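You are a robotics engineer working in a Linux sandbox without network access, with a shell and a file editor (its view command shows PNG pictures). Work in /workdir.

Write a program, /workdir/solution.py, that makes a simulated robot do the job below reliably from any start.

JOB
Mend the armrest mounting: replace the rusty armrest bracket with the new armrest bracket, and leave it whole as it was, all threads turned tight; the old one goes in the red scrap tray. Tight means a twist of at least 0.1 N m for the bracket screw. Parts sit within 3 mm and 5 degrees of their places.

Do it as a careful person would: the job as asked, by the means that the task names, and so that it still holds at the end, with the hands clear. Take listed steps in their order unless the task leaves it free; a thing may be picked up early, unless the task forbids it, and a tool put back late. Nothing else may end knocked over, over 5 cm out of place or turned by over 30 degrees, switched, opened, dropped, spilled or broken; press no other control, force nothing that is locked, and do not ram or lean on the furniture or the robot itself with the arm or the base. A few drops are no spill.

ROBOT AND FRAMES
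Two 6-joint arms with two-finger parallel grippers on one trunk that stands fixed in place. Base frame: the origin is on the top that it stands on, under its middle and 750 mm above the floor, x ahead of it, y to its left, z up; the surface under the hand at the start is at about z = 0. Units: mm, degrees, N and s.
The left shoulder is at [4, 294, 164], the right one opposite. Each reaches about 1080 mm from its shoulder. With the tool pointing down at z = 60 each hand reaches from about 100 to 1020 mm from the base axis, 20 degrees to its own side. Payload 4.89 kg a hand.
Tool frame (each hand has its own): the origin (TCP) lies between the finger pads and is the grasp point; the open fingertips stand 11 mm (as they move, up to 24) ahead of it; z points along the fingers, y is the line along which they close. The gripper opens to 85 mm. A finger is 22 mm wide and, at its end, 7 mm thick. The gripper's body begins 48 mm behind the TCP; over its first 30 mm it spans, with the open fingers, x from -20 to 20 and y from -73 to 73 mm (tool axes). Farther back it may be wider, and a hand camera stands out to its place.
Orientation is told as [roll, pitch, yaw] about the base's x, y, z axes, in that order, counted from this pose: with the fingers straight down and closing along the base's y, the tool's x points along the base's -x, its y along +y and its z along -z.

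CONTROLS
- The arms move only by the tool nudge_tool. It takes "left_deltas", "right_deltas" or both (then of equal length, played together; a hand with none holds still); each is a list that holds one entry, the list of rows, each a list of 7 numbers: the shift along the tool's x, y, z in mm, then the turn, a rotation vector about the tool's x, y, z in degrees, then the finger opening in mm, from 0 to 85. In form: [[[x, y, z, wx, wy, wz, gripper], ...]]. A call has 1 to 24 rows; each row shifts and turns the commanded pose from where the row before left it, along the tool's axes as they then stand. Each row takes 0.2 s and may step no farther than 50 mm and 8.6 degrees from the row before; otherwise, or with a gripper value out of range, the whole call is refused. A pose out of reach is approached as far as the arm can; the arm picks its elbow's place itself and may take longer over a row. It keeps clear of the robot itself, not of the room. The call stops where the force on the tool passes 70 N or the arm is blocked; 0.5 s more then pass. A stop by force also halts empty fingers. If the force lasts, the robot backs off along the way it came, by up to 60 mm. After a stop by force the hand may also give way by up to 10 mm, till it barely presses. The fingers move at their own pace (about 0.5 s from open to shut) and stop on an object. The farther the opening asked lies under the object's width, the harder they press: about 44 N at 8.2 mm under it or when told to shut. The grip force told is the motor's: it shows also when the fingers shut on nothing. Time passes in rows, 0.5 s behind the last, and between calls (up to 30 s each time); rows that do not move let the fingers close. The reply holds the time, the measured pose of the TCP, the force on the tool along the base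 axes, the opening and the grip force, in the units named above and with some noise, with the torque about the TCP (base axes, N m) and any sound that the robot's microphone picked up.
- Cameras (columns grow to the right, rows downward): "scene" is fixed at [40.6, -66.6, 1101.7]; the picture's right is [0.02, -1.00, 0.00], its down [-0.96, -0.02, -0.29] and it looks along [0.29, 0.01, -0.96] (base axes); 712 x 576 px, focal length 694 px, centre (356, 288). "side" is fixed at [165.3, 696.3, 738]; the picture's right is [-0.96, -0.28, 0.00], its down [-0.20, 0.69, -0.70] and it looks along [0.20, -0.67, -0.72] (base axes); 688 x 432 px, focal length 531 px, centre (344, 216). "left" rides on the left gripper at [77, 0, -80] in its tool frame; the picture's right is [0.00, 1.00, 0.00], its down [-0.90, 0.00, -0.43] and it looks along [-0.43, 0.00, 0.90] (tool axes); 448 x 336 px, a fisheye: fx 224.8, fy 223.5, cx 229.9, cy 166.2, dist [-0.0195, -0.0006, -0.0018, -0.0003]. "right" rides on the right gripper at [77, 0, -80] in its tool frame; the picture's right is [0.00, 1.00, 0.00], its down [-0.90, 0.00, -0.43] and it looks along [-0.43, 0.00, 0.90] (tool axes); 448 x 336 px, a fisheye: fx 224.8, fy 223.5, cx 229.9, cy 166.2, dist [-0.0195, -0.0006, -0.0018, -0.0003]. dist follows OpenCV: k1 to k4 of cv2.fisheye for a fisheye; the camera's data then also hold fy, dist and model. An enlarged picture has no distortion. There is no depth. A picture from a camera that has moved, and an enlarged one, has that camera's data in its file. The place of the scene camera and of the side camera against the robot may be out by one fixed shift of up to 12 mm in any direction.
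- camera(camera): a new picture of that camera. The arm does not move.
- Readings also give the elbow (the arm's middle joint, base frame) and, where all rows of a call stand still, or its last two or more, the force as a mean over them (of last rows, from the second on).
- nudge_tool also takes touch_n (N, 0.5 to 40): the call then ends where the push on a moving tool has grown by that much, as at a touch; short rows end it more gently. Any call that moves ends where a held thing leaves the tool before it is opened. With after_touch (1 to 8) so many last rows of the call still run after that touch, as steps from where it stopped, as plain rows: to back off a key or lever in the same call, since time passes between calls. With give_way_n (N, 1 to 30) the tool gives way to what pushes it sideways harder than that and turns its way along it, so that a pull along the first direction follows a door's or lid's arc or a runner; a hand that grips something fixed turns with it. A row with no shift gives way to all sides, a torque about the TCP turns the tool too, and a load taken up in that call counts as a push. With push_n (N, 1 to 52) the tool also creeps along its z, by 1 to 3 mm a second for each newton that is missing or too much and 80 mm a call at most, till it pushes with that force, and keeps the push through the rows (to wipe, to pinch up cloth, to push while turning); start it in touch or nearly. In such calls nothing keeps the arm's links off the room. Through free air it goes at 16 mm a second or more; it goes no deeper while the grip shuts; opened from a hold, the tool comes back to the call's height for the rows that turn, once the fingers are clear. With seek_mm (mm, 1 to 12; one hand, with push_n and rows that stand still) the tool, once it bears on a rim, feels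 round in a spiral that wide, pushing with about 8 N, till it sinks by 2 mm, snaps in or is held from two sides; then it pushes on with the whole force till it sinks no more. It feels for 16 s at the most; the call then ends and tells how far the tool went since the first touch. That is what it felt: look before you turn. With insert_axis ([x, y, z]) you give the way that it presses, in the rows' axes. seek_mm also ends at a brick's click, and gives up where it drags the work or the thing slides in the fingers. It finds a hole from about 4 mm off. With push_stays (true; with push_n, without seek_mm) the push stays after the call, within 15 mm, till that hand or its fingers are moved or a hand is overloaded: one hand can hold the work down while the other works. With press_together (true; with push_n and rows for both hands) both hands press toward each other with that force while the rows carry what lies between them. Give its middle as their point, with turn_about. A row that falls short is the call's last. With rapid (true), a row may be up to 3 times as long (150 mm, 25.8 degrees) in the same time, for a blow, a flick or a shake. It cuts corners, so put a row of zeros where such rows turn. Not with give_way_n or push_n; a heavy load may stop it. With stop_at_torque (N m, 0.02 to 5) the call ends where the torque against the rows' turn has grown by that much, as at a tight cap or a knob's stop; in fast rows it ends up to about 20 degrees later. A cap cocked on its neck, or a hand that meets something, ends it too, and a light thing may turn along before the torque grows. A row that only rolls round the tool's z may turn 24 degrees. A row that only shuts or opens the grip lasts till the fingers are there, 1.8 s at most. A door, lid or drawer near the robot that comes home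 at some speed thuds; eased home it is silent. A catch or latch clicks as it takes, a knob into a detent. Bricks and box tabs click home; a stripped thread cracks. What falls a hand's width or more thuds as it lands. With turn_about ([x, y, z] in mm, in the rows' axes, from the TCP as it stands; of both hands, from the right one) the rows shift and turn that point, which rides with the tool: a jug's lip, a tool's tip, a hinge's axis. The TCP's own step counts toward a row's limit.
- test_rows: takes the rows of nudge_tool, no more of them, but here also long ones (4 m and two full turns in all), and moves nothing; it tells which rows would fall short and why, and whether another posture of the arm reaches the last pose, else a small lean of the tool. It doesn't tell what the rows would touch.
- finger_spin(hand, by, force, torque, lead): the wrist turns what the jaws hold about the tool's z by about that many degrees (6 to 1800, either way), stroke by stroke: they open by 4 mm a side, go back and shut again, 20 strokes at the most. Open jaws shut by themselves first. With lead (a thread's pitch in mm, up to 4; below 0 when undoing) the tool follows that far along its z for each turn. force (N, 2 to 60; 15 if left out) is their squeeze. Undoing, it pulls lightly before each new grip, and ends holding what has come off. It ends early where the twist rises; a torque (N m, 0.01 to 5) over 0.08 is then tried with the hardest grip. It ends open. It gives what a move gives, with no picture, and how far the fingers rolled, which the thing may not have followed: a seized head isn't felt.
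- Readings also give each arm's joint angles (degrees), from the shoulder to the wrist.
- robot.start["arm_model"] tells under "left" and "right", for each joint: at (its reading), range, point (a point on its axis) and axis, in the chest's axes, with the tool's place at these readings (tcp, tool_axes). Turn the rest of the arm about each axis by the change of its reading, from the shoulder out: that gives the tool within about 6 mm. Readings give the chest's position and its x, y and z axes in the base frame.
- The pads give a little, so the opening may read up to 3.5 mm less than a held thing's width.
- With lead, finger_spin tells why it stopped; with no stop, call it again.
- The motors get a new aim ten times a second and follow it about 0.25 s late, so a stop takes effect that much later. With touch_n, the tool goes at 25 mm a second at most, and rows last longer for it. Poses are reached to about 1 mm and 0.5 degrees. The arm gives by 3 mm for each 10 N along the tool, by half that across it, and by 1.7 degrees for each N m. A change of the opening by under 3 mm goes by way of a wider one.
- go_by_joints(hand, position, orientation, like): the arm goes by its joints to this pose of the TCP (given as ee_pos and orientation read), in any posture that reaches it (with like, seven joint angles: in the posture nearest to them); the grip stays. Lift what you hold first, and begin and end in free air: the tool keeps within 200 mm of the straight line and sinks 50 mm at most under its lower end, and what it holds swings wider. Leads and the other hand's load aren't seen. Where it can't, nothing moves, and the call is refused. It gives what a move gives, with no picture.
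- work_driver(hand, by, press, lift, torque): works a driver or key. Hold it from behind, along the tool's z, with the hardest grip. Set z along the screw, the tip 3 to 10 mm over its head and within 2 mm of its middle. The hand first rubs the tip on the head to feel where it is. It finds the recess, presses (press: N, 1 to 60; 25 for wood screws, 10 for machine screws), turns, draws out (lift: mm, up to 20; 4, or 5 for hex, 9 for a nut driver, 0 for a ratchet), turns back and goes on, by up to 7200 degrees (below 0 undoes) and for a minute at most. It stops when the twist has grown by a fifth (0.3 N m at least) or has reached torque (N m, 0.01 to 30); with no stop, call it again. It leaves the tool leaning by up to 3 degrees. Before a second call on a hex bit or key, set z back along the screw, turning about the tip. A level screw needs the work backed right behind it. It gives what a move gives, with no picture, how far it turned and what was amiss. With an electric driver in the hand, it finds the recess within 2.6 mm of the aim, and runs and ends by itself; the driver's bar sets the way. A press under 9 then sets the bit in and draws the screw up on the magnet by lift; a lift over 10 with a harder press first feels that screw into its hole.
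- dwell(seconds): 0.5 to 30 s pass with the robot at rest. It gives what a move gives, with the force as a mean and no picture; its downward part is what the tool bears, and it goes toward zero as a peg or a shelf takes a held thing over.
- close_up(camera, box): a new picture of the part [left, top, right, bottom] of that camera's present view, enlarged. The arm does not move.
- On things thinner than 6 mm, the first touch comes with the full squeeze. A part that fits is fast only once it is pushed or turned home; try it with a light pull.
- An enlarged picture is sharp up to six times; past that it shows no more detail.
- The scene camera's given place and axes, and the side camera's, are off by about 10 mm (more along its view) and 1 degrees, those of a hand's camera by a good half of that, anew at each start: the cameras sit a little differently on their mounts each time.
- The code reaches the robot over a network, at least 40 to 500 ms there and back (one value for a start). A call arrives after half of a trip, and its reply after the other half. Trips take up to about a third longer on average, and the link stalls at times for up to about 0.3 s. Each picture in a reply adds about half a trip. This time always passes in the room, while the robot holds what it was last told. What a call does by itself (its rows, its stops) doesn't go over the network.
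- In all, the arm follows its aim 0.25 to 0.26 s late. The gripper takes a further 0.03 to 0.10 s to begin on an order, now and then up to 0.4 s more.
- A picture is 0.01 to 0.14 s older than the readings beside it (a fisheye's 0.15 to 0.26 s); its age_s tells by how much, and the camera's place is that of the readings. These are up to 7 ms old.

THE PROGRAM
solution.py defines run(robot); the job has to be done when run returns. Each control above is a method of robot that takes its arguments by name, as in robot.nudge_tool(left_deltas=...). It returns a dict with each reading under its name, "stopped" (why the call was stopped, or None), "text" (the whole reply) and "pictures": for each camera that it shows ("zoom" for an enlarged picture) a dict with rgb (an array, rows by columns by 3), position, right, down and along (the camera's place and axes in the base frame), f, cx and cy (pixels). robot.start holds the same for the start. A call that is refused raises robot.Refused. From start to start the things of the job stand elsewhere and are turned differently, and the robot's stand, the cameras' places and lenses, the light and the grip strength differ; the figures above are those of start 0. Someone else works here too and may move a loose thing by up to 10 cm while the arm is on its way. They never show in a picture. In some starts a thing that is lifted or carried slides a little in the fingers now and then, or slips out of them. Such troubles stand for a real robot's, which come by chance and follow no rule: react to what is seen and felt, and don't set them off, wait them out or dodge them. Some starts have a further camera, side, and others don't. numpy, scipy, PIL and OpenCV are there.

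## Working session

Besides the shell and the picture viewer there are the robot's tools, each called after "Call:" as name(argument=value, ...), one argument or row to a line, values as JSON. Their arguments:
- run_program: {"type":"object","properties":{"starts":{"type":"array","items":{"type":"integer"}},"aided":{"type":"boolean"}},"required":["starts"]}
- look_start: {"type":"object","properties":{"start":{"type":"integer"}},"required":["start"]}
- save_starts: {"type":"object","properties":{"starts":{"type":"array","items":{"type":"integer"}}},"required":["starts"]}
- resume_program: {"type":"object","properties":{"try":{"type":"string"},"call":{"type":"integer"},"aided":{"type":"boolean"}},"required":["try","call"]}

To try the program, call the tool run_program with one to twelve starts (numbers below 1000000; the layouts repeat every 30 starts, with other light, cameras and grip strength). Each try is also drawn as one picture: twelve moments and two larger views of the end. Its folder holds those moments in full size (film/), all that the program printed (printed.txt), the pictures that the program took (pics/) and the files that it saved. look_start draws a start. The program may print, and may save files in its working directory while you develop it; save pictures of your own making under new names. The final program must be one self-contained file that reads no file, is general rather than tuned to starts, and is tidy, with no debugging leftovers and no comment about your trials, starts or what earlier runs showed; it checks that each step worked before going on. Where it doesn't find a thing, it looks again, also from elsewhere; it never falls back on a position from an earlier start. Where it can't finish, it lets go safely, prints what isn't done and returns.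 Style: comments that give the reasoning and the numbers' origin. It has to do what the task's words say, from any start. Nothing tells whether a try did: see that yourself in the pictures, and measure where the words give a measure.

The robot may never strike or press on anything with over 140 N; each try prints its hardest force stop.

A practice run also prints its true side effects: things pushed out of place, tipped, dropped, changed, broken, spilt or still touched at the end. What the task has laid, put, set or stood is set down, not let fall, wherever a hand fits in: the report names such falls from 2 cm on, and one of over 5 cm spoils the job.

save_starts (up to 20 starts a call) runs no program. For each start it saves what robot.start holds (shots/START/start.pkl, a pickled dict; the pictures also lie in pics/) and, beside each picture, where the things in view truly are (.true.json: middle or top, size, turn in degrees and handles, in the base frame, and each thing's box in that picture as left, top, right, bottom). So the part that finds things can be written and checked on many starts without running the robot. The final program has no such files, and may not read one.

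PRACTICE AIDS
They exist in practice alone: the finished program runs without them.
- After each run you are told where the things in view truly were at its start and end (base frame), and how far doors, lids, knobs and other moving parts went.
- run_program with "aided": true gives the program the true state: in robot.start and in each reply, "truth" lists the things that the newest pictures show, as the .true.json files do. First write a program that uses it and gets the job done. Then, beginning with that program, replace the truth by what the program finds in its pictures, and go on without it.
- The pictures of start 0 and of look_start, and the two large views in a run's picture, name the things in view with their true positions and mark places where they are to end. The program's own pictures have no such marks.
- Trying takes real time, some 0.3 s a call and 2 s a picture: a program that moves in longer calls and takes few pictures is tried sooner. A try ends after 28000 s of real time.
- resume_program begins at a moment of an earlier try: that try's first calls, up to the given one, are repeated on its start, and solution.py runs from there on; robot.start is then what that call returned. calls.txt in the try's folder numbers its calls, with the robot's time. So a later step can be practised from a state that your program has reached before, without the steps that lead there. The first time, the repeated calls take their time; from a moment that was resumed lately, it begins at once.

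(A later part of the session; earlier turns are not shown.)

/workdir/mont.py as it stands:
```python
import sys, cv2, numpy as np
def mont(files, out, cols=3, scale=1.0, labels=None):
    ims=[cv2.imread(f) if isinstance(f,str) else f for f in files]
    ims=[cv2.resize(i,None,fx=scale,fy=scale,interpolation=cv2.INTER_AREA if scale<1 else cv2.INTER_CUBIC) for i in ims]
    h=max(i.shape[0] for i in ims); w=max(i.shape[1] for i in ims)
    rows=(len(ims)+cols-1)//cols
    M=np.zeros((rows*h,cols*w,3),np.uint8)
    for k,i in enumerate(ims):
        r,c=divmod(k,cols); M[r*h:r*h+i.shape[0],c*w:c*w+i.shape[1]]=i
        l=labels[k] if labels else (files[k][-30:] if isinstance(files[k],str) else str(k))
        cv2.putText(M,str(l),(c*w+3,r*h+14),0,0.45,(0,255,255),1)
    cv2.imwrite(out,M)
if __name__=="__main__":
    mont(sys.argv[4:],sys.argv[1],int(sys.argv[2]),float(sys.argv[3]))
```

View /workdir/v/a.png

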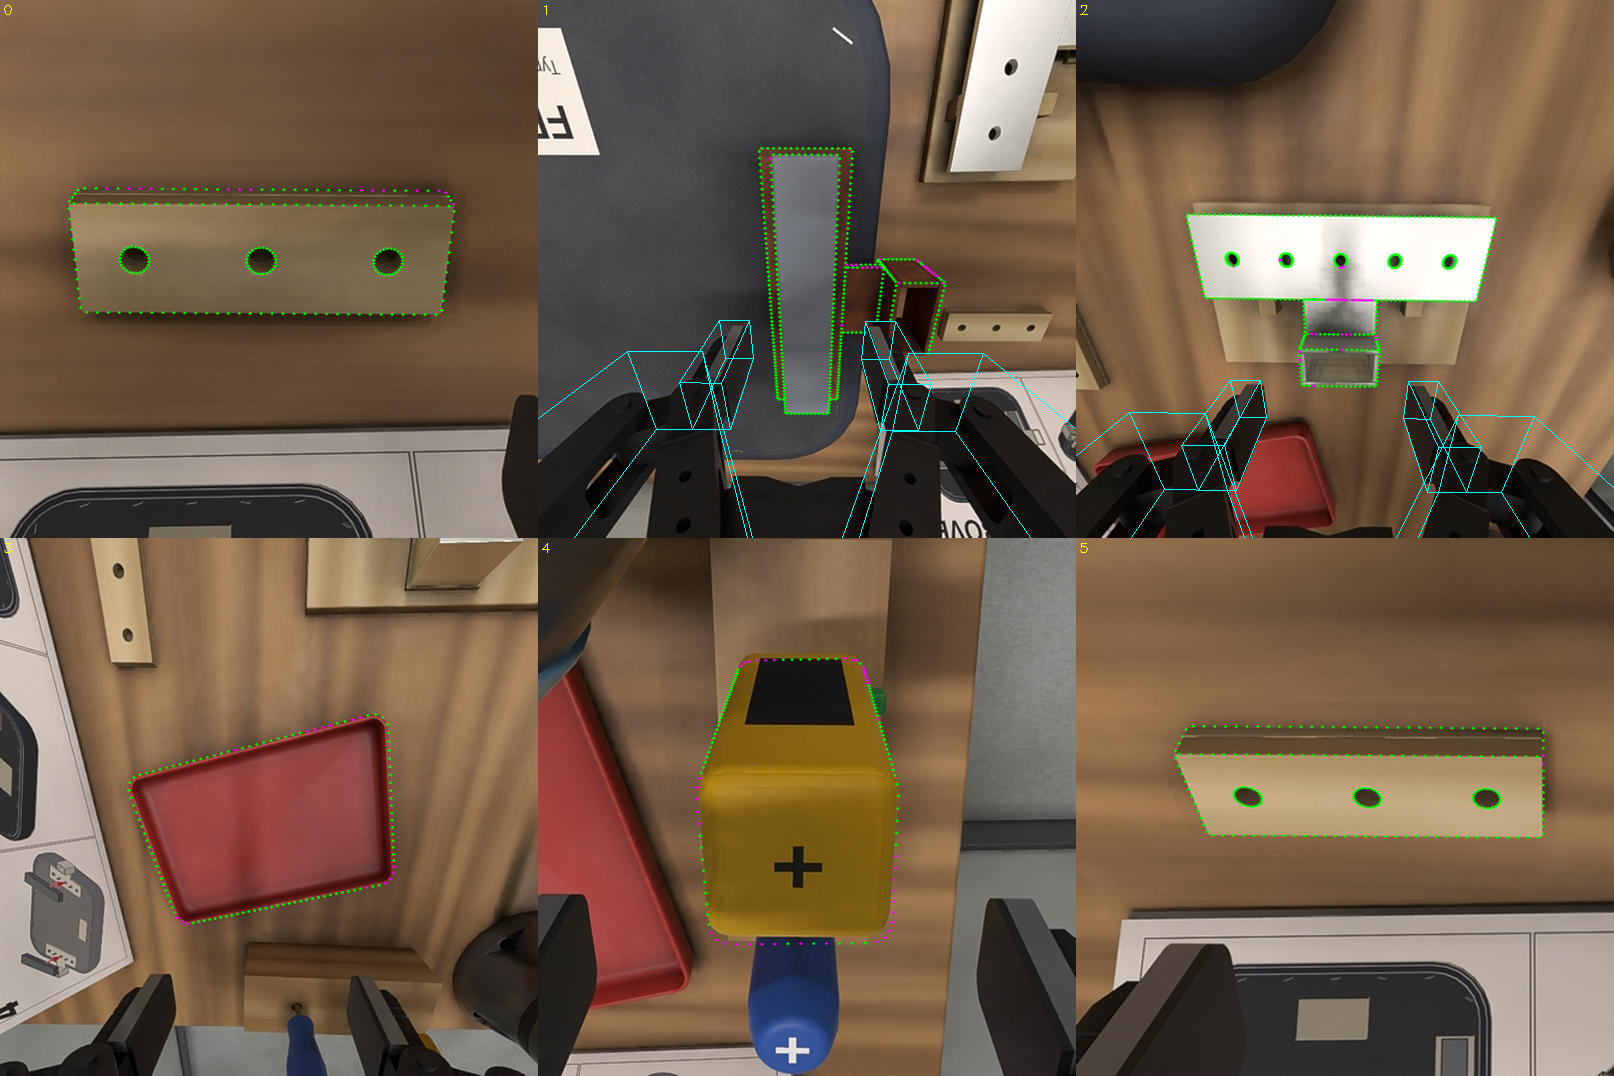

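```bash
cd /workdir; ls; wc -l src/*; cat src/a_geo.py src/b_shapes.py
```

```text
M.pkl
M20.pkl
dv.py
e1.py
e2.py
e3.py
e4.py
e5.py
e6.py
e7.py
layouts.pkl
lib0.py
mont.py
pics
runs
shots
solution.py
src
start0
t1.py
t2.py
t3.py
t4.py
t5.py
v
vis0.py
   91 src/a_geo.py
  170 src/b_shapes.py
  213 src/c_eye.py
  474 total
"""Replace the rusty armrest bracket of a seat by the new one.

Order of work: cover off, screws undone with the electric driver and stood in
their block, rusty bracket into the red tray, new bracket onto the pins, screws
in, driven home and tried for tightness, cover on.

The left hand does the work; the right one only pushes the driver's bar across.
Every place comes from the left hand's camera: a thing is found by its outline
and colours, then its edge model is fitted to the picture. The same fit tells
how a thing sits in the fingers, so a slide there is allowed for. Lengths are in
mm, angles in degrees, poses are 4 x 4 matrices in the base frame.
"""
import re

import cv2
import numpy as np
from scipy.optimize import least_squares
from scipy.spatial import ConvexHull
from scipy.spatial.transform import Rotation


class Trouble(Exception):
    """A step did not go as it should; it may be begun again with a new look."""


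class Unfinished(Exception):
    """A step has failed too often, and the job cannot go on."""


# --------------------------------------------------------------------- poses

def shift(x=0.0, y=0.0, z=0.0):
    pose = np.eye(4)
    pose[:3, 3] = x, y, z
    return pose


def turn(x=0.0, y=0.0, z=0.0):
    """The turn by a rotation vector."""
    pose = np.eye(4)
    pose[:3, :3] = Rotation.from_rotvec([x, y, z], degrees=True).as_matrix()
    return pose


def step(six):
    """A shift and a rotation vector, as in a row of nudge_tool, as a pose."""
    return shift(*six[:3]) @ turn(*six[3:])


def between(first, second):
    """The step that leads from one pose to another, in the axes of the first."""
    change = inv(first) @ second
    return np.r_[change[:3, 3], Rotation.from_matrix(change[:3, :3]).as_rotvec(degrees=True)]


def apply(pose, points):
    return np.asarray(points, float) @ pose[:3, :3].T + pose[:3, 3]


def unit(vectors):
    return vectors / (norm(vectors, axis=-1, keepdims=True) + 1e-12)


def wrap(angle):
    return (angle + 180.0) % 360.0 - 180.0


def heading(pose):
    """The turn about the vertical, read from the y axis (a hand's closing line)."""
    return np.degrees(np.arctan2(-pose[0, 1], pose[1, 1]))


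def lean(pose):
    """The angle between a thing's z axis and the vertical."""
    return np.degrees(np.arccos(np.clip(pose[2, 2], -1, 1)))


def level(point, yaw=0.0):
    return shift(*point) @ turn(z=yaw)


def raised(pose, by):
    return shift(z=by) @ pose


def at_height(pose, z):
    return raised(pose, z - pose[2, 3])


inv, norm = np.linalg.inv, np.linalg.norm
DOWN = turn(y=180)  # the tool's axes at the orientation [0, 0, 0]


# -------------------------------------------------------------------- shapes

class Solid:
    """A convex body, given by its corners."""

    def __init__(self, corners):
        self.hull = ConvexHull(corners)
        self.planes = np.unique(self.hull.equations.round(6), axis=0)

    def hides(self, points, eye):
        """For which points the line of sight to the eye passes through this body."""
        sight = eye - points
        height = (points + 0.3 * unit(sight)) @ self.planes[:, :3].T + self.planes[:, 3]
        rate = sight @ self.planes[:, :3].T + 1e-9
        enters = np.where(rate < 0, -height / rate, 0).max(axis=-1)
        leaves = np.where(rate > 0, -height / rate, 1).min(axis=-1)
        return np.maximum(enters, 0) < np.minimum(leaves, 1)

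    def edges(self):
        """The two ends of each edge and the normals of the two faces that meet in it."""
        hull = self.hull
        for face, neighbours in enumerate(hull.neighbors):
            for corner, other in enumerate(neighbours):
                normals = hull.equations[[face, other], :3]
                if other > face and normals[0] @ normals[1] < 0.9999:
                    yield (*hull.points[np.delete(hull.simplices[face], corner)], *normals)


class Shape:
    """What a camera can see of a thing.

    solids: its convex parts. marks: closed lines on its faces (holes, print), each
    with the face's normal. plan: level closed lines by which it is searched for.
    patches: points, and the colour that they show from above.
    """

    def __init__(self, solids, marks=(), plan=(), patches=(), spacing=3.0):
        self.solids, self.patches = solids, patches
        lines = [(*edge, owner) for owner, solid in enumerate(solids) for edge in solid.edges()]
        lines += [(a, b, normal, normal, -1) for loop, normal in marks for a, b in sides(loop)]
        samples = [(point, unit(b - a), front, back, owner, length / spacing)
                   for a, b, front, back, owner in lines for point, length in spread(a, b, spacing)]
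        self.points, self.tangents, self.front, self.back, self.owner, lengths = map(np.array, zip(*samples))
        # Two faces that meet at under 50 degrees show no line, except as an outline.
        self.sharp = (np.sum(self.front * self.back, axis=1) < 0.64) | (self.owner < 0)
        # Marks are flat, so neither shade nor a side face shifts them: they count more.
        self.weights = lengths * np.where(self.owner < 0, 3.0, 1.0)
        self.radius = norm(self.points[:, :2], axis=1).max()
        dots = [(point, np.degrees(np.arctan2(*(b - a)[1::-1])))
                for loop in plan for a, b in sides(loop) for point, _ in spread(a, b, 3 * spacing)]
        self.plan, self.plan_angles = np.array([d[0] for d in dots]), np.array([d[1] for d in dots])

    def visible(self, eye):
        """The indices of the edge points that an eye (in the shape's frame) sees as edges."""
        sight = unit(eye - self.points)
        front, back = np.sum(sight * self.front, axis=1), np.sum(sight * self.back, axis=1)
        index = np.flatnonzero((front * back < 0) | (self.sharp & (np.minimum(front, back) > 0.15)))
        for owner, solid in enumerate(self.solids):
            index = index[(self.owner[index] == owner) | ~solid.hides(self.points[index], eye)]
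        return index


def sides(loop):
    return zip(loop, np.roll(loop, -1, axis=0))


def spread(a, b, spacing):
    """Points along a line, each with the length that it stands for."""
    count = max(1, round(norm(b - a) / spacing))
    return [(a + (b - a) * (k + 0.5) / count, norm(b - a) / count) for k in range(count)]


def circle(radius, x=0.0, y=0.0, z=0.0, corners=24):
    angles = np.arange(corners) * 2 * np.pi / corners
    return np.column_stack([radius * np.cos(angles), radius * np.sin(angles), 0 * angles]) + [x, y, z]


def oblong(half_x, half_y, y=0.0, z=0.0, rounding=0.0):
    quarters = circle(rounding, corners=12)
    loop = []
    for k, (sx, sy) in enumerate(((1, 1), (-1, 1), (-1, -1), (1, -1))):
        arc = quarters[np.arange(3 * k, 3 * k + 4) % 12] if rounding else quarters[:1]
        loop.append(arc + [sx * (half_x - rounding), y + sy * (half_y - rounding), z])
    return np.vstack(loop)


def box(xs, ys, zs):
    return Solid([(x, y, z) for x in xs for y in ys for z in zs])


def turned(profile, x=0.0):
    """A round body from (radius, z) pairs."""
    return Solid(np.vstack([circle(radius, x, 0, z) for radius, z in profile]))


def dots(xs, ys, z):
    return np.array([(x, y, z) for x in xs for y in ys], float)


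def fingertip(gap):
    """How far the fingertips stand ahead of the TCP; they swing on links 57 mm long."""
    return 24.3 - 57 + np.sqrt(57 ** 2 - (gap / 2 - 5.5) ** 2)


def gripper_solids(gap):
    """The parts of the gripper that can get in its own camera's way, in the tool frame."""
    tip, inner = fingertip(gap), gap / 2
    solids = [box((-38, 38), (-45, 45), (-120, -55))]
    for side in (-1, 1):
        solids.append(box((-11.5, 11.5), (side * (inner + 0.6), side * (inner + 15)), (tip - 40, tip + 0.5)))
        knuckle = dots((-20, 20), (side * (inner + 8), side * (inner + 34)), tip - 34)
        solids.append(Solid(np.vstack([knuckle, dots((-21, 21), (side * 4, side * 70), -70)])))
    return solids


# Colours, as ranges of red/green and of blue/green that hold under any light.
GREY = ((0.85, 1.12), (0.88, 1.3))
WOOD = ((1.08, 1.45), (0.55, 0.85))
RUST = ((1.3, 2.6), (0.6, 1.1))
RED = ((1.9, 20.0), (0.7, 1.5))
GREEN = ((0.02, 0.6), (0.2, 0.9))
YELLOW = ((1.1, 1.7), (0.01, 0.4))
BRASS = ((0.98, 1.3), (0.3, 0.68))

# The parts' sizes, measured in calibrated close pictures. A bracket's frame lies
# in its middle hole on top of the plate, x along the holes, y toward the socket.
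# The "mount" is the frame of a bracket that sits on the seat.
UP = np.array([0.0, 0.0, 1.0])
SCREW_HOLES, PINS, BLOCK_HOLES = (-66.0, 0.0, 66.0), (-33.0, 33.0), (-34.0, 0.0, 34.0)
PLATE, PIN_TOP, COVER_HEIGHT, BLOCK_HEIGHT = 5.0, 11.0, 17.0, 12.0
SCREW_LENGTH, HEAD_HEIGHT, THREAD = 15.0, 4.0, 6.0  # THREAD: how far a screw turns in
SOCKET_Y, SOCKET_TOP, SOCKET_BOTTOM = 61.0, 25.0, -17.0
DRIVER_LENGTH, BAR_DEPTH = 220.0, 118.0  # from the top of its body
# Heights over the table.
MOUNT_Z, REST_Z, TRAY_Z, TRAY_FLOOR, DRIVER_Z, STAND_Z = 75.0, 33.0, 25.0, 4.0, 226.0, 70.0

BRACKET_SOLIDS = [box((-88, 88), (-24, 24), (-PLATE, 0)), box((-24, 24), (24, 48), (-PLATE, 0)),
                  box((-24, 24), (48, 74), (SOCKET_BOTTOM, SOCKET_TOP))]
SOCKET_MOUTH = oblong(21, 10, SOCKET_Y, SOCKET_TOP)
COVER_SOLID = box((-84, 84), (-16, 16), (0, COVER_HEIGHT))
PIN_SOLIDS = [turned([(3, -PLATE), (3, PIN_TOP - 1.5), (1.8, PIN_TOP)], x) for x in PINS]


def bracket(colour, holes, extra=()):
    return Shape(BRACKET_SOLIDS + list(extra),
                 marks=[(circle(3.9, x), UP) for x in holes],
                 plan=[oblong(88, 24), oblong(23, 12, SOCKET_Y, SOCKET_TOP)],
                 patches=[(dots(range(-70, 71, 20), (-19, 19), 0), colour),
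                          (dots((-15, 0, 15), (30, 38), 0), colour)])


NEW = bracket(GREY, SCREW_HOLES + PINS)
RUSTY = bracket(RUST, SCREW_HOLES + PINS)
COVER = Shape([COVER_SOLID], plan=[oblong(84, 16, z=COVER_HEIGHT)],
              patches=[(dots(range(-70, 71, 20), (-8, 8), COVER_HEIGHT), GREY)])
COVERED = Shape(BRACKET_SOLIDS + [COVER_SOLID],
                plan=[oblong(84, 16, z=COVER_HEIGHT), oblong(88, 24), oblong(23, 12, SOCKET_Y, SOCKET_TOP)],
                patches=COVER.patches + RUSTY.patches[1:])
BLOCK = Shape([box((-50, 50), (-16, 16), (-BLOCK_HEIGHT, 0))],
              marks=[(circle(3.9, x), UP) for x in BLOCK_HOLES],
              plan=[oblong(50, 16)] + [circle(3.9, x, corners=6) for x in BLOCK_HOLES],
              patches=[(dots((-44, -17, 17, 44), (-9, 9), 0), WOOD)])
TRAY = Shape([Solid(np.vstack([oblong(110, 70, rounding=12), oblong(110, 70, z=-TRAY_Z, rounding=12)]))],
             plan=[oblong(110, 70, rounding=12)], spacing=6,
             patches=[(dots((-90, -45, 0, 45, 90), (-50, 0, 50), -12), RED)])
DRIVER = Shape([Solid(np.vstack([oblong(21 - k, 21 - k, z=z, rounding=5 - k)
                                 for k, z in ((2.5, 0), (0.7, -1.5), (0, -5), (0, -96), (0.7, -99.5), (2.5, -101))]))],
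               plan=[oblong(20, 20, rounding=5)], patches=[(dots((-12, 12), (-12, 12), 0), YELLOW)])
```

```bash
cd /workdir; cat src/c_eye.py; cat dv.py; cat lib0.py
```

```text
# -------------------------------------------------------------------- seeing

class Picture:
    """An enlarged (hence pinhole) picture of the hand's camera."""

    def __init__(self, data, tool, gap, mount):
        self.rgb = cv2.GaussianBlur(np.asarray(data['rgb'], np.float32), (0, 0), 0.7)
        self.focal = data['f']
        self.centre = np.array([data['cx'], data['cy']]) - 0.5  # from pixel corners to pixel middles
        axes = np.column_stack([data['right'], data['down'], data['along']])
        self.told = shift(*data['position'])
        self.told[:3, :3] = Rotation.from_matrix(axes).as_matrix()
        self.tool = tool
        self.screens = [(tool, solid) for solid in gripper_solids(gap)]
        self.remount(mount)

    def remount(self, mount):
        """Corrects the camera's told place by the step `mount`."""
        self.pose = self.told @ step(mount)
        self.eye = self.pose[:3, 3]
        return self

    def behind(self, shape, pose):
        """Notes that this thing hides what lies behind it."""
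        self.screens = self.screens + [(pose, solid) for solid in shape.solids]
        return self

    def pixels(self, points):
        local = (points - self.eye) @ self.pose[:3, :3]
        return local[..., :2] / np.maximum(local[..., 2:], 1.0) * self.focal + self.centre

    def colours(self, pixels):
        """The colours at a 2-D array of pixels; NaN outside the picture."""
        pixels = np.clip(pixels, -9, 9999).astype(np.float32)
        return cv2.remap(self.rgb, pixels[..., 0], pixels[..., 1], cv2.INTER_LINEAR,
                         borderValue=(np.nan,) * 3)

    def sees(self, points):
        """Which points are in the frame and not behind the gripper or a noted thing."""
        pixels = self.pixels(points)
        seen = np.all((pixels > 3) & (pixels < np.array(self.rgb.shape[1::-1]) - 4), axis=-1)
        for pose, solid in self.screens:
            seen &= ~solid.hides(apply(inv(pose), points), apply(inv(pose), self.eye))
        return seen

    def tint(self, points, colour):
        """How well the picture shows this colour at these points, 0 to 1; NaN if none is seen."""
        points = points[self.sees(points)]
        if not len(points):
            return np.nan
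        return float(np.mean(likeness(self.colours(self.pixels(points)[None]), colour)))


def likeness(rgb, colour):
    """1 inside a colour's ranges of red/green and blue/green, fading to 0 within 10 % outside."""
    ratios = np.log((rgb[..., ::2] + 4) / (rgb[..., 1:2] + 4))
    low, high = np.log(colour).T
    return np.clip(1 + np.minimum(ratios - low, high - ratios).min(axis=-1) / 0.1, 0, 1)


class Edges:
    """Where a picture shows the edges of a shape that stands at about `pose`.

    Each visible edge point looks across its edge, `reach` mm to either side, for
    the most marked change of colour; a near change is preferred to a far one.
    """

    def __init__(self, picture, shape, pose, reach):
        self.picture = picture
        index = shape.visible(apply(inv(pose), picture.eye))
        index = index[picture.sees(apply(pose, shape.points[index]))]
        self.points, self.weight = shape.points[index], shape.weights[index]
        world = apply(pose, self.points)
        pixels = picture.pixels(world)
        self.scale = norm(world - picture.eye, axis=1) / picture.focal  # mm a pixel
        along = unit(picture.pixels(apply(pose, self.points + 0.1 * shape.tangents[index])) - pixels)
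        self.across = along @ [[0, 1], [-1, 0]]
        self.found, self.clear = pixels, np.zeros(len(index))
        if not len(index):
            return
        span = max(2.5, reach / np.median(self.scale))
        offsets = np.arange(-np.ceil(2 * span) - 2, np.ceil(2 * span) + 3) / 2
        line = pixels[:, None] + offsets[:, None] * self.across[:, None]
        profile = sum(picture.colours(line + side * along[:, None]) for side in (-1.5, 0, 1.5)) / 3
        # Sensor noise grows with the root of the brightness, so the root evens it out.
        change = np.nan_to_num(norm(np.sqrt(profile[:, 2:]) - np.sqrt(profile[:, :-2]), axis=-1))
        before, here, after = change[:, :-2], change[:, 1:-1], change[:, 2:]
        offsets = offsets[2:-2]
        marked = here / (here + 0.35) * ((here >= before) & (here > after))
        best = np.arange(len(index)), np.argmax(marked * np.exp(-(offsets / span) ** 2), axis=1)
        bend = np.minimum(before[best] + after[best] - 2 * here[best], -1e-6)
        offset = offsets[best[1]] + np.clip((before[best] - after[best]) / bend / 4, -0.25, 0.25)
        self.found = pixels + offset[:, None] * self.across
        self.clear = np.clip(marked[best] / 0.2 - 0.6, 0, 1)  # grain alone stays under 0.12

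    def misses(self, pose):
        """By how many mm the model's edges miss those found."""
        pixels = self.picture.pixels(apply(pose, self.points))
        return np.sum((pixels - self.found) * self.across, axis=1) * self.scale

    def costs(self, pose, slack):
        """The misses, cut down so that a point that took a wrong edge hardly pulls."""
        misses = self.misses(pose) / slack
        return np.sign(misses) * np.sqrt(np.log1p(misses ** 2) * self.clear * self.weight)


def agreement(edge_sets, pose):
    """The share of a model's visible edges that the pictures bear out."""
    hits = sum(np.sum(e.weight * e.clear * (np.abs(e.misses(pose)) < np.maximum(0.4, e.scale)))
               for e in edge_sets)
    return hits / max(10.0, sum(e.weight.sum() for e in edge_sets))


def fit(shape, pictures, guess, doubt, reach=3.0):
    """The pose near `guess` at which the shape best matches the pictures, and how well (0 to 1).

    `doubt` says, in the shape's axes, how far each of the three shifts and three
    turns may be off; 0 holds it fixed.
    """
    doubt = np.array(doubt, float)
    amounts = np.zeros(6)
    for look in (reach, reach, reach / 2, 1.0, 0.7):
        edge_sets = [Edges(p, shape, guess @ step(amounts * doubt), look) for p in pictures]

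        def costs(trial):
            pose = guess @ step(trial * doubt)
            return np.concatenate([trial] + [e.costs(pose, look / 3) for e in edge_sets])

        amounts = least_squares(costs, amounts, max_nfev=12).x
    pose = guess @ step(amounts * doubt)
    return pose, agreement(edge_sets, pose)


def search(shape, picture, middle, radius, yaws):
    """Likely level poses of a shape within `radius` of `middle`, best first, with their scores.

    The picture is redrawn from straight above, once for each height at which the
    shape has edges or colours, and the shape is tried at every cell of that map.
    """
    cell = max(1.0, radius / 70, norm(picture.eye - middle) / 300)
    count = int(radius / cell)
    border = int(shape.radius / cell) + 2
    ticks = np.arange(-count - border, count + border + 1) * cell
    grid = np.stack(np.meshgrid(ticks, ticks, 0.0, indexing='ij'), axis=-1)[:, :, 0] + middle
    views, maps = {}, {}

    def evidence(height, kind):
        """A map of a colour (a pair of ranges), or of edges that run one way (an angle)."""
        if height not in views:
            world = grid + [0, 0, height]
            blur = max(0.1, 0.4 * cell * picture.focal / norm(picture.eye - middle))
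            pixels = np.clip(picture.pixels(world), -9, 9999).astype(np.float32)
            view = cv2.remap(cv2.GaussianBlur(picture.rgb, (0, 0), blur), pixels[..., 0], pixels[..., 1],
                             cv2.INTER_LINEAR, borderValue=(np.nan,) * 3)
            views[height] = view, np.gradient(np.sqrt(view), axis=(0, 1))
        if (height, kind) not in maps:
            view, (dx, dy) = views[height]
            if isinstance(kind, tuple):
                found = likeness(view, kind)
            else:
                c, s = np.cos(np.radians(kind)), np.sin(np.radians(kind))
                found = np.maximum(norm(c * dy - s * dx, axis=-1) - norm(c * dx + s * dy, axis=-1), 0)
                found = cv2.GaussianBlur(found / (found + 0.2), (0, 0), 0.7)
            maps[height, kind] = np.nan_to_num(found).astype(np.float32)
        return maps[height, kind]

    def mean(points, kinds):
        total = np.zeros((2 * count + 1,) * 2, np.float32)
        for (x, y, z), kind in zip(points, kinds):
            i, j = border + round(x / cell), border + round(y / cell)
            total += evidence(round(z), kind)[i:i + len(total), j:j + len(total)]
        return total / len(points)

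    scores = []
    for yaw in yaws:
        spin = turn(z=yaw)
        score = mean(apply(spin, shape.plan), np.round((shape.plan_angles + yaw) / 15) % 12 * 15)
        for points, colour in shape.patches:
            score *= 0.1 + 0.9 * mean(apply(spin, points), [colour] * len(points))
        scores.append(score)
    best, which = np.max(scores, axis=0), np.argmax(scores, axis=0)
    results = []
    for _ in range(3):
        i, j = np.unravel_index(np.argmax(best), best.shape)
        results.append((level(grid[i + border, j + border], yaws[which[i, j]]), float(best[i, j])))
        cv2.circle(best, (int(j), int(i)), int(12 / cell), 0, -1)
    return results


def calibrate(shape, pictures, poses):
    """The step that corrects the camera's told place, and the share of edges that bear it out.

    `poses` are where each picture alone puts the same unmoved thing. They differ
    only because the camera sits otherwise than told, and the right step makes
    them one.
    """
    doubt = np.array([8, 8, 8, 1, 1, 1, 20, 20, 20, 0.3, 0.3, 5.0])
    amounts, first = np.zeros(12), poses[0]
    edge_sets = [Edges(p, shape, pose, 1.0) for p, pose in zip(pictures, poses)]
    for slack in (10, 1, 0.3, 0.2, 0.2):

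        def costs(trial):
            for picture in pictures:
                picture.remount((trial * doubt)[:6])
            pose = first @ step((trial * doubt)[6:])
            return np.concatenate([trial * min(1, 0.3 / slack)] + [e.costs(pose, slack) for e in edge_sets])

        amounts = least_squares(costs, amounts, max_nfev=30).x
        mount, pose = (amounts * doubt)[:6], first @ step((amounts * doubt)[6:])
        edge_sets = [Edges(p.remount(mount), shape, pose, min(3.0, 0.6 + slack)) for p in pictures]
    return mount, pose, min(agreement([edges], pose) for edges in edge_sets)
"""offline helpers"""
import pickle,glob,numpy as np,cv2
from mont import mont
for f in sorted(glob.glob('/workdir/src/[a-c]_*.py')): exec(compile(open(f).read(),f,'exec'))
def tool_of(l,h='left'):
    T=shift(*l[h+'_ee_pos']); T[:3,:3]=Rotation.from_euler('xyz',l[h+'_orientation'],degrees=True).as_matrix(); return T@DOWN
def load(f,m=np.zeros(6)):
    d=pickle.load(open(f,'rb')); p=Picture(d,tool_of(d['last']),d['last']['left_finger_gap'],m); p.d=d; return p
def u8(o): return np.ascontiguousarray(np.clip(np.nan_to_num(o),0,255).astype('u1')[...,::-1])
def draw(p,items,z=1.5,grip=False,gain=1.):
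    im=cv2.resize(u8(np.asarray(p.d['rgb'],float)*gain),None,fx=z,fy=z,interpolation=cv2.INTER_CUBIC)
    for sh,T in items:
        e=Edges(p,sh,T,.7); px=p.pixels(apply(T,e.points)); ok=(np.abs(e.misses(T))<np.maximum(.4,e.scale))&(e.clear>.3)
        for q,o in zip(px,ok): cv2.circle(im,tuple(((q+.5)*z*16-8).astype(int).tolist()),12,(0,255,0) if o else (255,0,255),-1,cv2.LINE_AA,4)
    if grip:
        for T,s in p.screens[1:]:
            for a,b,_,_ in s.edges():
                u=p.pixels(apply(T,[a,b]))*z; cv2.line(im,tuple(u[0].astype(int).tolist()),tuple(u[1].astype(int).tolist()),(255,255,0),1)
    return im
def ortho(p,T,hx,hy,res):
    a,b=np.meshgrid(np.arange(-hx,hx+1e-6,res),np.arange(-hy,hy+1e-6,res)); return p.colours(p.pixels(apply(T,np.stack([a,-b,0*a],-1))))
def tpose(t):
    n=t['name']; c=np.array(t['centre'],float); y=t['yaw']
    if 'armrest bracket' in n: return level(c,y+90)@shift(0,-25,-4)
    if n=='screw cover': return level(c,y+90)@shift(z=-8.5)
    if n=='screw block': return level(c,y)@shift(z=6)
    if 'tray' in n: return level([c[0],c[1],25],y+90)
    if n.startswith('electric'): return level(c,y)@shift(z=67)
np.set_printoptions(precision=2,suppress=True,linewidth=170)
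import numpy as np, cv2, pickle
from scipy.spatial.transform import Rotation as Rot
R0=np.diag([-1.,1.,-1.])
def rpy(r,p,y): return Rot.from_euler('xyz',[r,p,y],degrees=True).as_matrix()@R0
def down(y): return rpy(0,0,y)
class Bot:
    def __init__(s,robot):
        s.r=robot; s.last=robot.start; s.gap={h:85. for h in('left','right')}; s.n=0; s.log=[]
        for h in s.gap:
            s.gap[h]=0. if robot.start[h+'_gripper_force']>5 else min(85.,robot.start[h+'_finger_gap'])
        s.truth=robot.start.get('truth')
    def call(s,name,**k):
        r=getattr(s.r,name)(**k)
        if 'left_ee_pos' in r: s.last=r
        if r.get('truth'): s.truth=r['truth']
        return r
    def pose(s,h): return np.array(s.last[h+'_ee_pos']),rpy(*s.last[h+'_orientation'])
    def st(s,h,tag=''):
        l=s.last; print(tag,'t',l['t'],l[h+'_ee_pos'],l[h+'_orientation'],'F',l[h+'_wrist_force'],'T',l[h+'_ft_torque'],'gap',l[h+'_finger_gap'],l[h+'_gripper_force'],'stop:',l['stopped'])
    def extra(s,r):
        for l in r['text'].split('\n'):
            if not l.startswith(('t:','left_','right_','chest','left joints','right joints')): print('   >',l)
    def rows(s,h,p,R,step=40,astep=8):
        p0,Ra=s.pose(h); p=p0 if p is None else np.array(p,float); R=Ra if R is None else R
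        w=Rot.from_matrix(Ra.T@R).as_rotvec(degrees=True)
        n=max(1,int(np.ceil(max(np.linalg.norm(p-p0)/step,np.linalg.norm(w)/astep))))
        out=[]
        for k in range(n):
            Rk=Ra@Rot.from_rotvec(w*k/n,degrees=True).as_matrix()
            out.append([*map(float,Rk.T@(p-p0)/n),*map(float,w/n),float(s.gap[h])])
        return out
    def move(s,h,p=None,R=None,gap=None,step=40,astep=8,**k):
        if gap is not None: s.gap[h]=gap
        rows=s.rows(h,p,R,step,astep)
        for i in range(0,len(rows),24):
            r=s.call('nudge_tool',**{h+'_deltas':[rows[i:i+24]]},**k)
            if r['stopped']: print('STOP',r['stopped']); break
        return r
    def rel(s,h,d,**k):
        p,R=s.pose(h); rows=[[*map(float,R.T@np.array(d,float)/k.get('n',1)),0,0,0,s.gap[h]]]*k.pop('n',1)
        return s.call('nudge_tool',**{h+'_deltas':[rows]},**k)
    def grip(s,h,g,n=1):
        s.gap[h]=g; return s.call('nudge_tool',**{h+'_deltas':[[[0,0,0,0,0,0,g]]*n]})
    def save(s,name,p):
        cv2.imwrite(name+'.png',p['rgb'][...,::-1]); pickle.dump(dict(p,last={k:v for k,v in s.last.items() if k!='pictures'},truth=s.truth),open(name+'.pkl','wb'))
    def cam(s,c,name):
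        r=s.call('camera',camera=c); p=r['pictures'][c]; s.save(name,p); return p
    def zoom(s,c,box,name):
        r=s.call('close_up',camera=c,box=[int(b) for b in box]); p=r['pictures']['zoom']; s.save(name,p); return p
    def thing(s,name,near=None):
        c=[t for t in s.truth if t['name']==name]
        if near is not None: c.sort(key=lambda t:np.linalg.norm(np.array(t['centre'][:2])-near[:2]))
        return c[0]
    def hand_cam(s,h):
        p,R=s.pose(h); return p+R@[77,0,-80],R@np.array([[0,1,0],[-.9024,0,-.4308],[-.4308,0,.9024]]).T
    def zoom_at(s,h,P,half,name):
        c,A=s.hand_cam(h); q=A.T@(np.array(P,float)-c); th=np.arctan2(np.hypot(q[0],q[1]),q[2]); th*=1-.0195*th*th
        d=q[:2]/max(1e-9,np.hypot(q[0],q[1]))*th*224.5+[229.9,166.2]
        return s.zoom(h,[max(0,d[0]-half),max(0,d[1]-half),min(447,d[0]+half),min(335,d[1]+half)],name)
    def goto(s,h,p,R=None,n=2,**k):
        s.move(h,p,R,**k)
        for i in range(n):
            q,Q=s.pose(h)
            if np.linalg.norm(q-p)<.4: break
            s.move(h,p,R)
def look_pose(target,dist,azim,elev):
    """hand pose whose camera looks at target from azim (direction of view) and elev below level"""
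    a,e=np.radians([azim,elev]); al=np.array([np.cos(a)*np.cos(e),np.sin(a)*np.cos(e),-np.sin(e)])
    R=rpy(0,-(64.5-elev),azim)
    c=np.array(target,float)-dist*al
    return c-R@[77,0,-80],R
```

```bash
cd /workdir; cat e7.py; cat t4.py; cat t5.py; cat mont.py; ls runs/014_start0 | tr '\n' ' ' | sed 's/\.pkl//g' | tr ' ' '\n' | grep -v png | tr '\n' ' '; ls runs/015_start0 runs/016_start0 runs/017_start0 runs/019_start0 | grep pkl | tr '\n' ' '
```

```text
L='left'
def test(b,poses,gap):
    p0,R0_=b.pose(L); rows=[]
    for p,R in poses:
        rows.append([*map(float,R0_.T@(np.array(p)-p0)),*map(float,Rot.from_matrix(R0_.T@R).as_rotvec(degrees=True)),gap]); p0,R0_=np.array(p,float),R
    return b.r.test_rows(left_deltas=[rows])
def run(robot):
    b=Bot(robot); q,Q=b.pose(L); b.move(L,[q[0],q[1],420],step=50); b.move('right',[480,-480,400],down(0),step=50); b.move(L,[380,300,420],step=50)
    r=test(b,[([209,472,410],down(14)),([209,472,207],down(14))],65); print({k:v for k,v in r.items() if k!='truth'})
    r=test(b,[([300,472,410],down(14))],65); print({k:v for k,v in r.items() if k!='truth'})
    for P,y in (([177,543],0),([244,428],-2),([238,490],0),([263,429],15)):
        print(P,test(b,[([*P,410],down(y)),([*P,207],down(y))],65)['text'][:330])
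    for P,y,z in (([150,258],94,61),([187,250],87,61),([245,355],90,50)):
        for lean in (0,15,25,35):
            R=rpy(0,-lean,y); print(P,lean,test(b,[([300,200,200],R),([*P,130],R),([*P,z],R)],66)['text'][:70])
    r=b.call('go_by_joints',hand=L,position=[209,472,410],orientation=[0,0,14]); b.st(L); print(r['left_joint angles'])
    print(test(b,[([209,472,207],down(14))],65)['text'][:200])
    j=list(r['left_joint angles'])
    if j[5]>0:
        j[4]=j[4]+180; j[5]=-90; j[6]=j[6]+(180 if j[6]<0 else -180)
        r=b.call('go_by_joints',hand=L,position=[230,472,420],orientation=[0,0,14],like=j); b.st(L); print(r['left_joint angles'])
    print(test(b,[([209,472,410],down(14)),([209,472,207],down(14)),([209,472,410],down(14)),([350,300,410],down(14)),([420,40,430],down(45)),([471,-95,280],down(0)),([240,-95,280],down(0))],65)['text'][:400])
from dv import *
import time
M={}
for d in sorted(glob.glob('runs/020_start*'))+['runs/014_start0']:
    t=time.time(); P=[load(f'{d}/c{k}.pkl') for k in range(7)]
    K=tpose([x for x in P[0].d['truth'] if x['name']=='screw block'][0]); poses=[]; sc=[]
    for p in P:
        g,s=search(BLOCK,p,K[:3,3],20,np.arange(-96,-83,3))[0]; T,q=fit(BLOCK,[p],g,[3,3,8,0,0,3]); poses.append(T); sc.append((round(s,2),round(q,2)))
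    m,T,q=calibrate(BLOCK,P,poses); M[d]=m
    print(d[-7:],m,'blk',between(K,T),'q %.2f'%q,np.min(sc,0),'%.1fs'%(time.time()-t))
pickle.dump(M,open('M20.pkl','wb'))
mont([draw(p,[(BLOCK,T)],1) for p in P],'v/a.png',4,.85)
from dv import *
M=pickle.load(open('M20.pkl','rb')); ims=[]
for d in sorted(glob.glob('runs/020_start*')):
    TT=pickle.load(open(d+'/T.pkl','rb')); m=M[d]; out=[]
    for nm,sh,key,doubt in (('c0',BLOCK,'screw block',[3,3,0,0,0,3]),('c1',BLOCK,'screw block',[3,3,0,0,0,3]),('cover1',COVERED,'rusty armrest bracket',[3,3,0,0,0,3]),('cover2',COVERED,'rusty armrest bracket',[3,3,0,0,0,3]),('new1',NEW,'armrest bracket',[3,3,3,0,0,3]),('new2',NEW,'armrest bracket',[3,3,3,0,0,3])):
        p=load(f'{d}/{nm}.pkl',m); K=tpose(TT[key]); T,q=fit(sh,[p],K,doubt)
        out.append('%s %.2f'%((T[:3,3]-K[:3,3]).round(1),q))
    print(d[-7:],*out)
    if d.endswith('14'):
        P=[load(f'{d}/c{k}.pkl',m) for k in range(7)]; K=tpose(TT['screw block']); T,q=fit(BLOCK,P,K,[3,3,3,0,0,3]); print([round(agreement([Edges(p,BLOCK,T,.7)],T),2) for p in P])
    if d.endswith('t5'):
        for nm,sh,key in (('c1',BLOCK,'screw block'),('cover2',COVERED,'rusty armrest bracket'),('new2',NEW,'armrest bracket'),('tray',TRAY,'red scrap tray'),('driver2',DRIVER,'electric cross screwdriver'),('c4',BLOCK,'screw block')):
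            p=load(f'{d}/{nm}.pkl',m); K=tpose(TT[key]); T,q=fit(sh,[p],K,[3,3,0,0,0,3]); ims.append(draw(p,[(sh,T)],1.2,grip=nm in('cover2','new2')))
mont(ims,'v/a.png',3,1)
import sys, cv2, numpy as np
def mont(files, out, cols=3, scale=1.0, labels=None):
    ims=[cv2.imread(f) if isinstance(f,str) else f for f in files]
    ims=[cv2.resize(i,None,fx=scale,fy=scale,interpolation=cv2.INTER_AREA if scale<1 else cv2.INTER_CUBIC) for i in ims]
    h=max(i.shape[0] for i in ims); w=max(i.shape[1] for i in ims)
    rows=(len(ims)+cols-1)//cols
    M=np.zeros((rows*h,cols*w,3),np.uint8)
    for k,i in enumerate(ims):
        r,c=divmod(k,cols); M[r*h:r*h+i.shape[0],c*w:c*w+i.shape[1]]=i
        l=labels[k] if labels else (files[k][-30:] if isinstance(files[k],str) else str(k))
        cv2.putText(M,str(l),(c*w+3,r*h+14),0,0.45,(0,255,255),1)
    cv2.imwrite(out,M)
if __name__=="__main__":
    mont(sys.argv[4:],sys.argv[1],int(sys.argv[2]),float(sys.argv[3]))
block_full c0 c1 c2 c3 c4 c5 c6 calls.txt cover_held cover_held2 cover_lying d1_back d1_bar d1_stand d1_tip_air d2_back d2_bar d2_stand d2_tip_air do0_aim do0_done do1_aim do1_done do2_aim do2_done end film in0_a in0_b in1_a in1_b in2_a in2_b new_above new_held new_on out0_a out0_b out1_a out1_b out2_a out2_b pics pins pins90 printed.txt rusty_above rusty_held screws screws_loose screws_out screws_tight solution.py sw1_0 sw1_1 sw1_2 sw1_r sw2_0 sw2_1 sw2_2 sw2_r tray_full undo0_aim undo0_done undo1_aim undo1_done undo2_aim undo2_done d2_bar.pkl d2_tip_air.pkl do1_aim.pkl fallen0.pkl fallen1.pkl fallen2.pkl fallen3.pkl in1_a.pkl in1_b.pkl in2_a.pkl in2_b.pkl screws_loose.pkl sw1_0.pkl sw1_1.pkl sw1_2.pkl sw1_r.pkl cover_held2.pkl cover_lying.pkl cover_under.pkl cu_r.pkl d2_back.pkl d2_bar.pkl d2_stand.pkl d2_tip_air.pkl do1_aim.pkl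 do1_done.pkl do2_aim.pkl do2_done.pkl end.pkl screws_loose.pkl screws_tight.pkl sw1_0.pkl sw1_1.pkl sw1_2.pkl sw1_r.pkl d2_bar.pkl d2_tip_air.pkl do0_aim.pkl do0_done.pkl do1_aim.pkl do1_done.pkl do2_aim.pkl do2_done.pkl in0_a.pkl in0_b.pkl in1_a.pkl in1_b.pkl in2_a.pkl in2_b.pkl screws_loose.pkl screws_tight.pkl sw1_0.pkl sw1_1.pkl sw1_2.pkl sw1_r.pkl a.pkl b1.pkl b2.pkl b3.pkl b4.pkl c1.pkl c2_aim.pkl c2_done.pkl c3.pkl d2_bar.pkl d2_tip_air.pkl sw1_0.pkl sw1_1.pkl sw1_2.pkl sw1_r.pkl 
```

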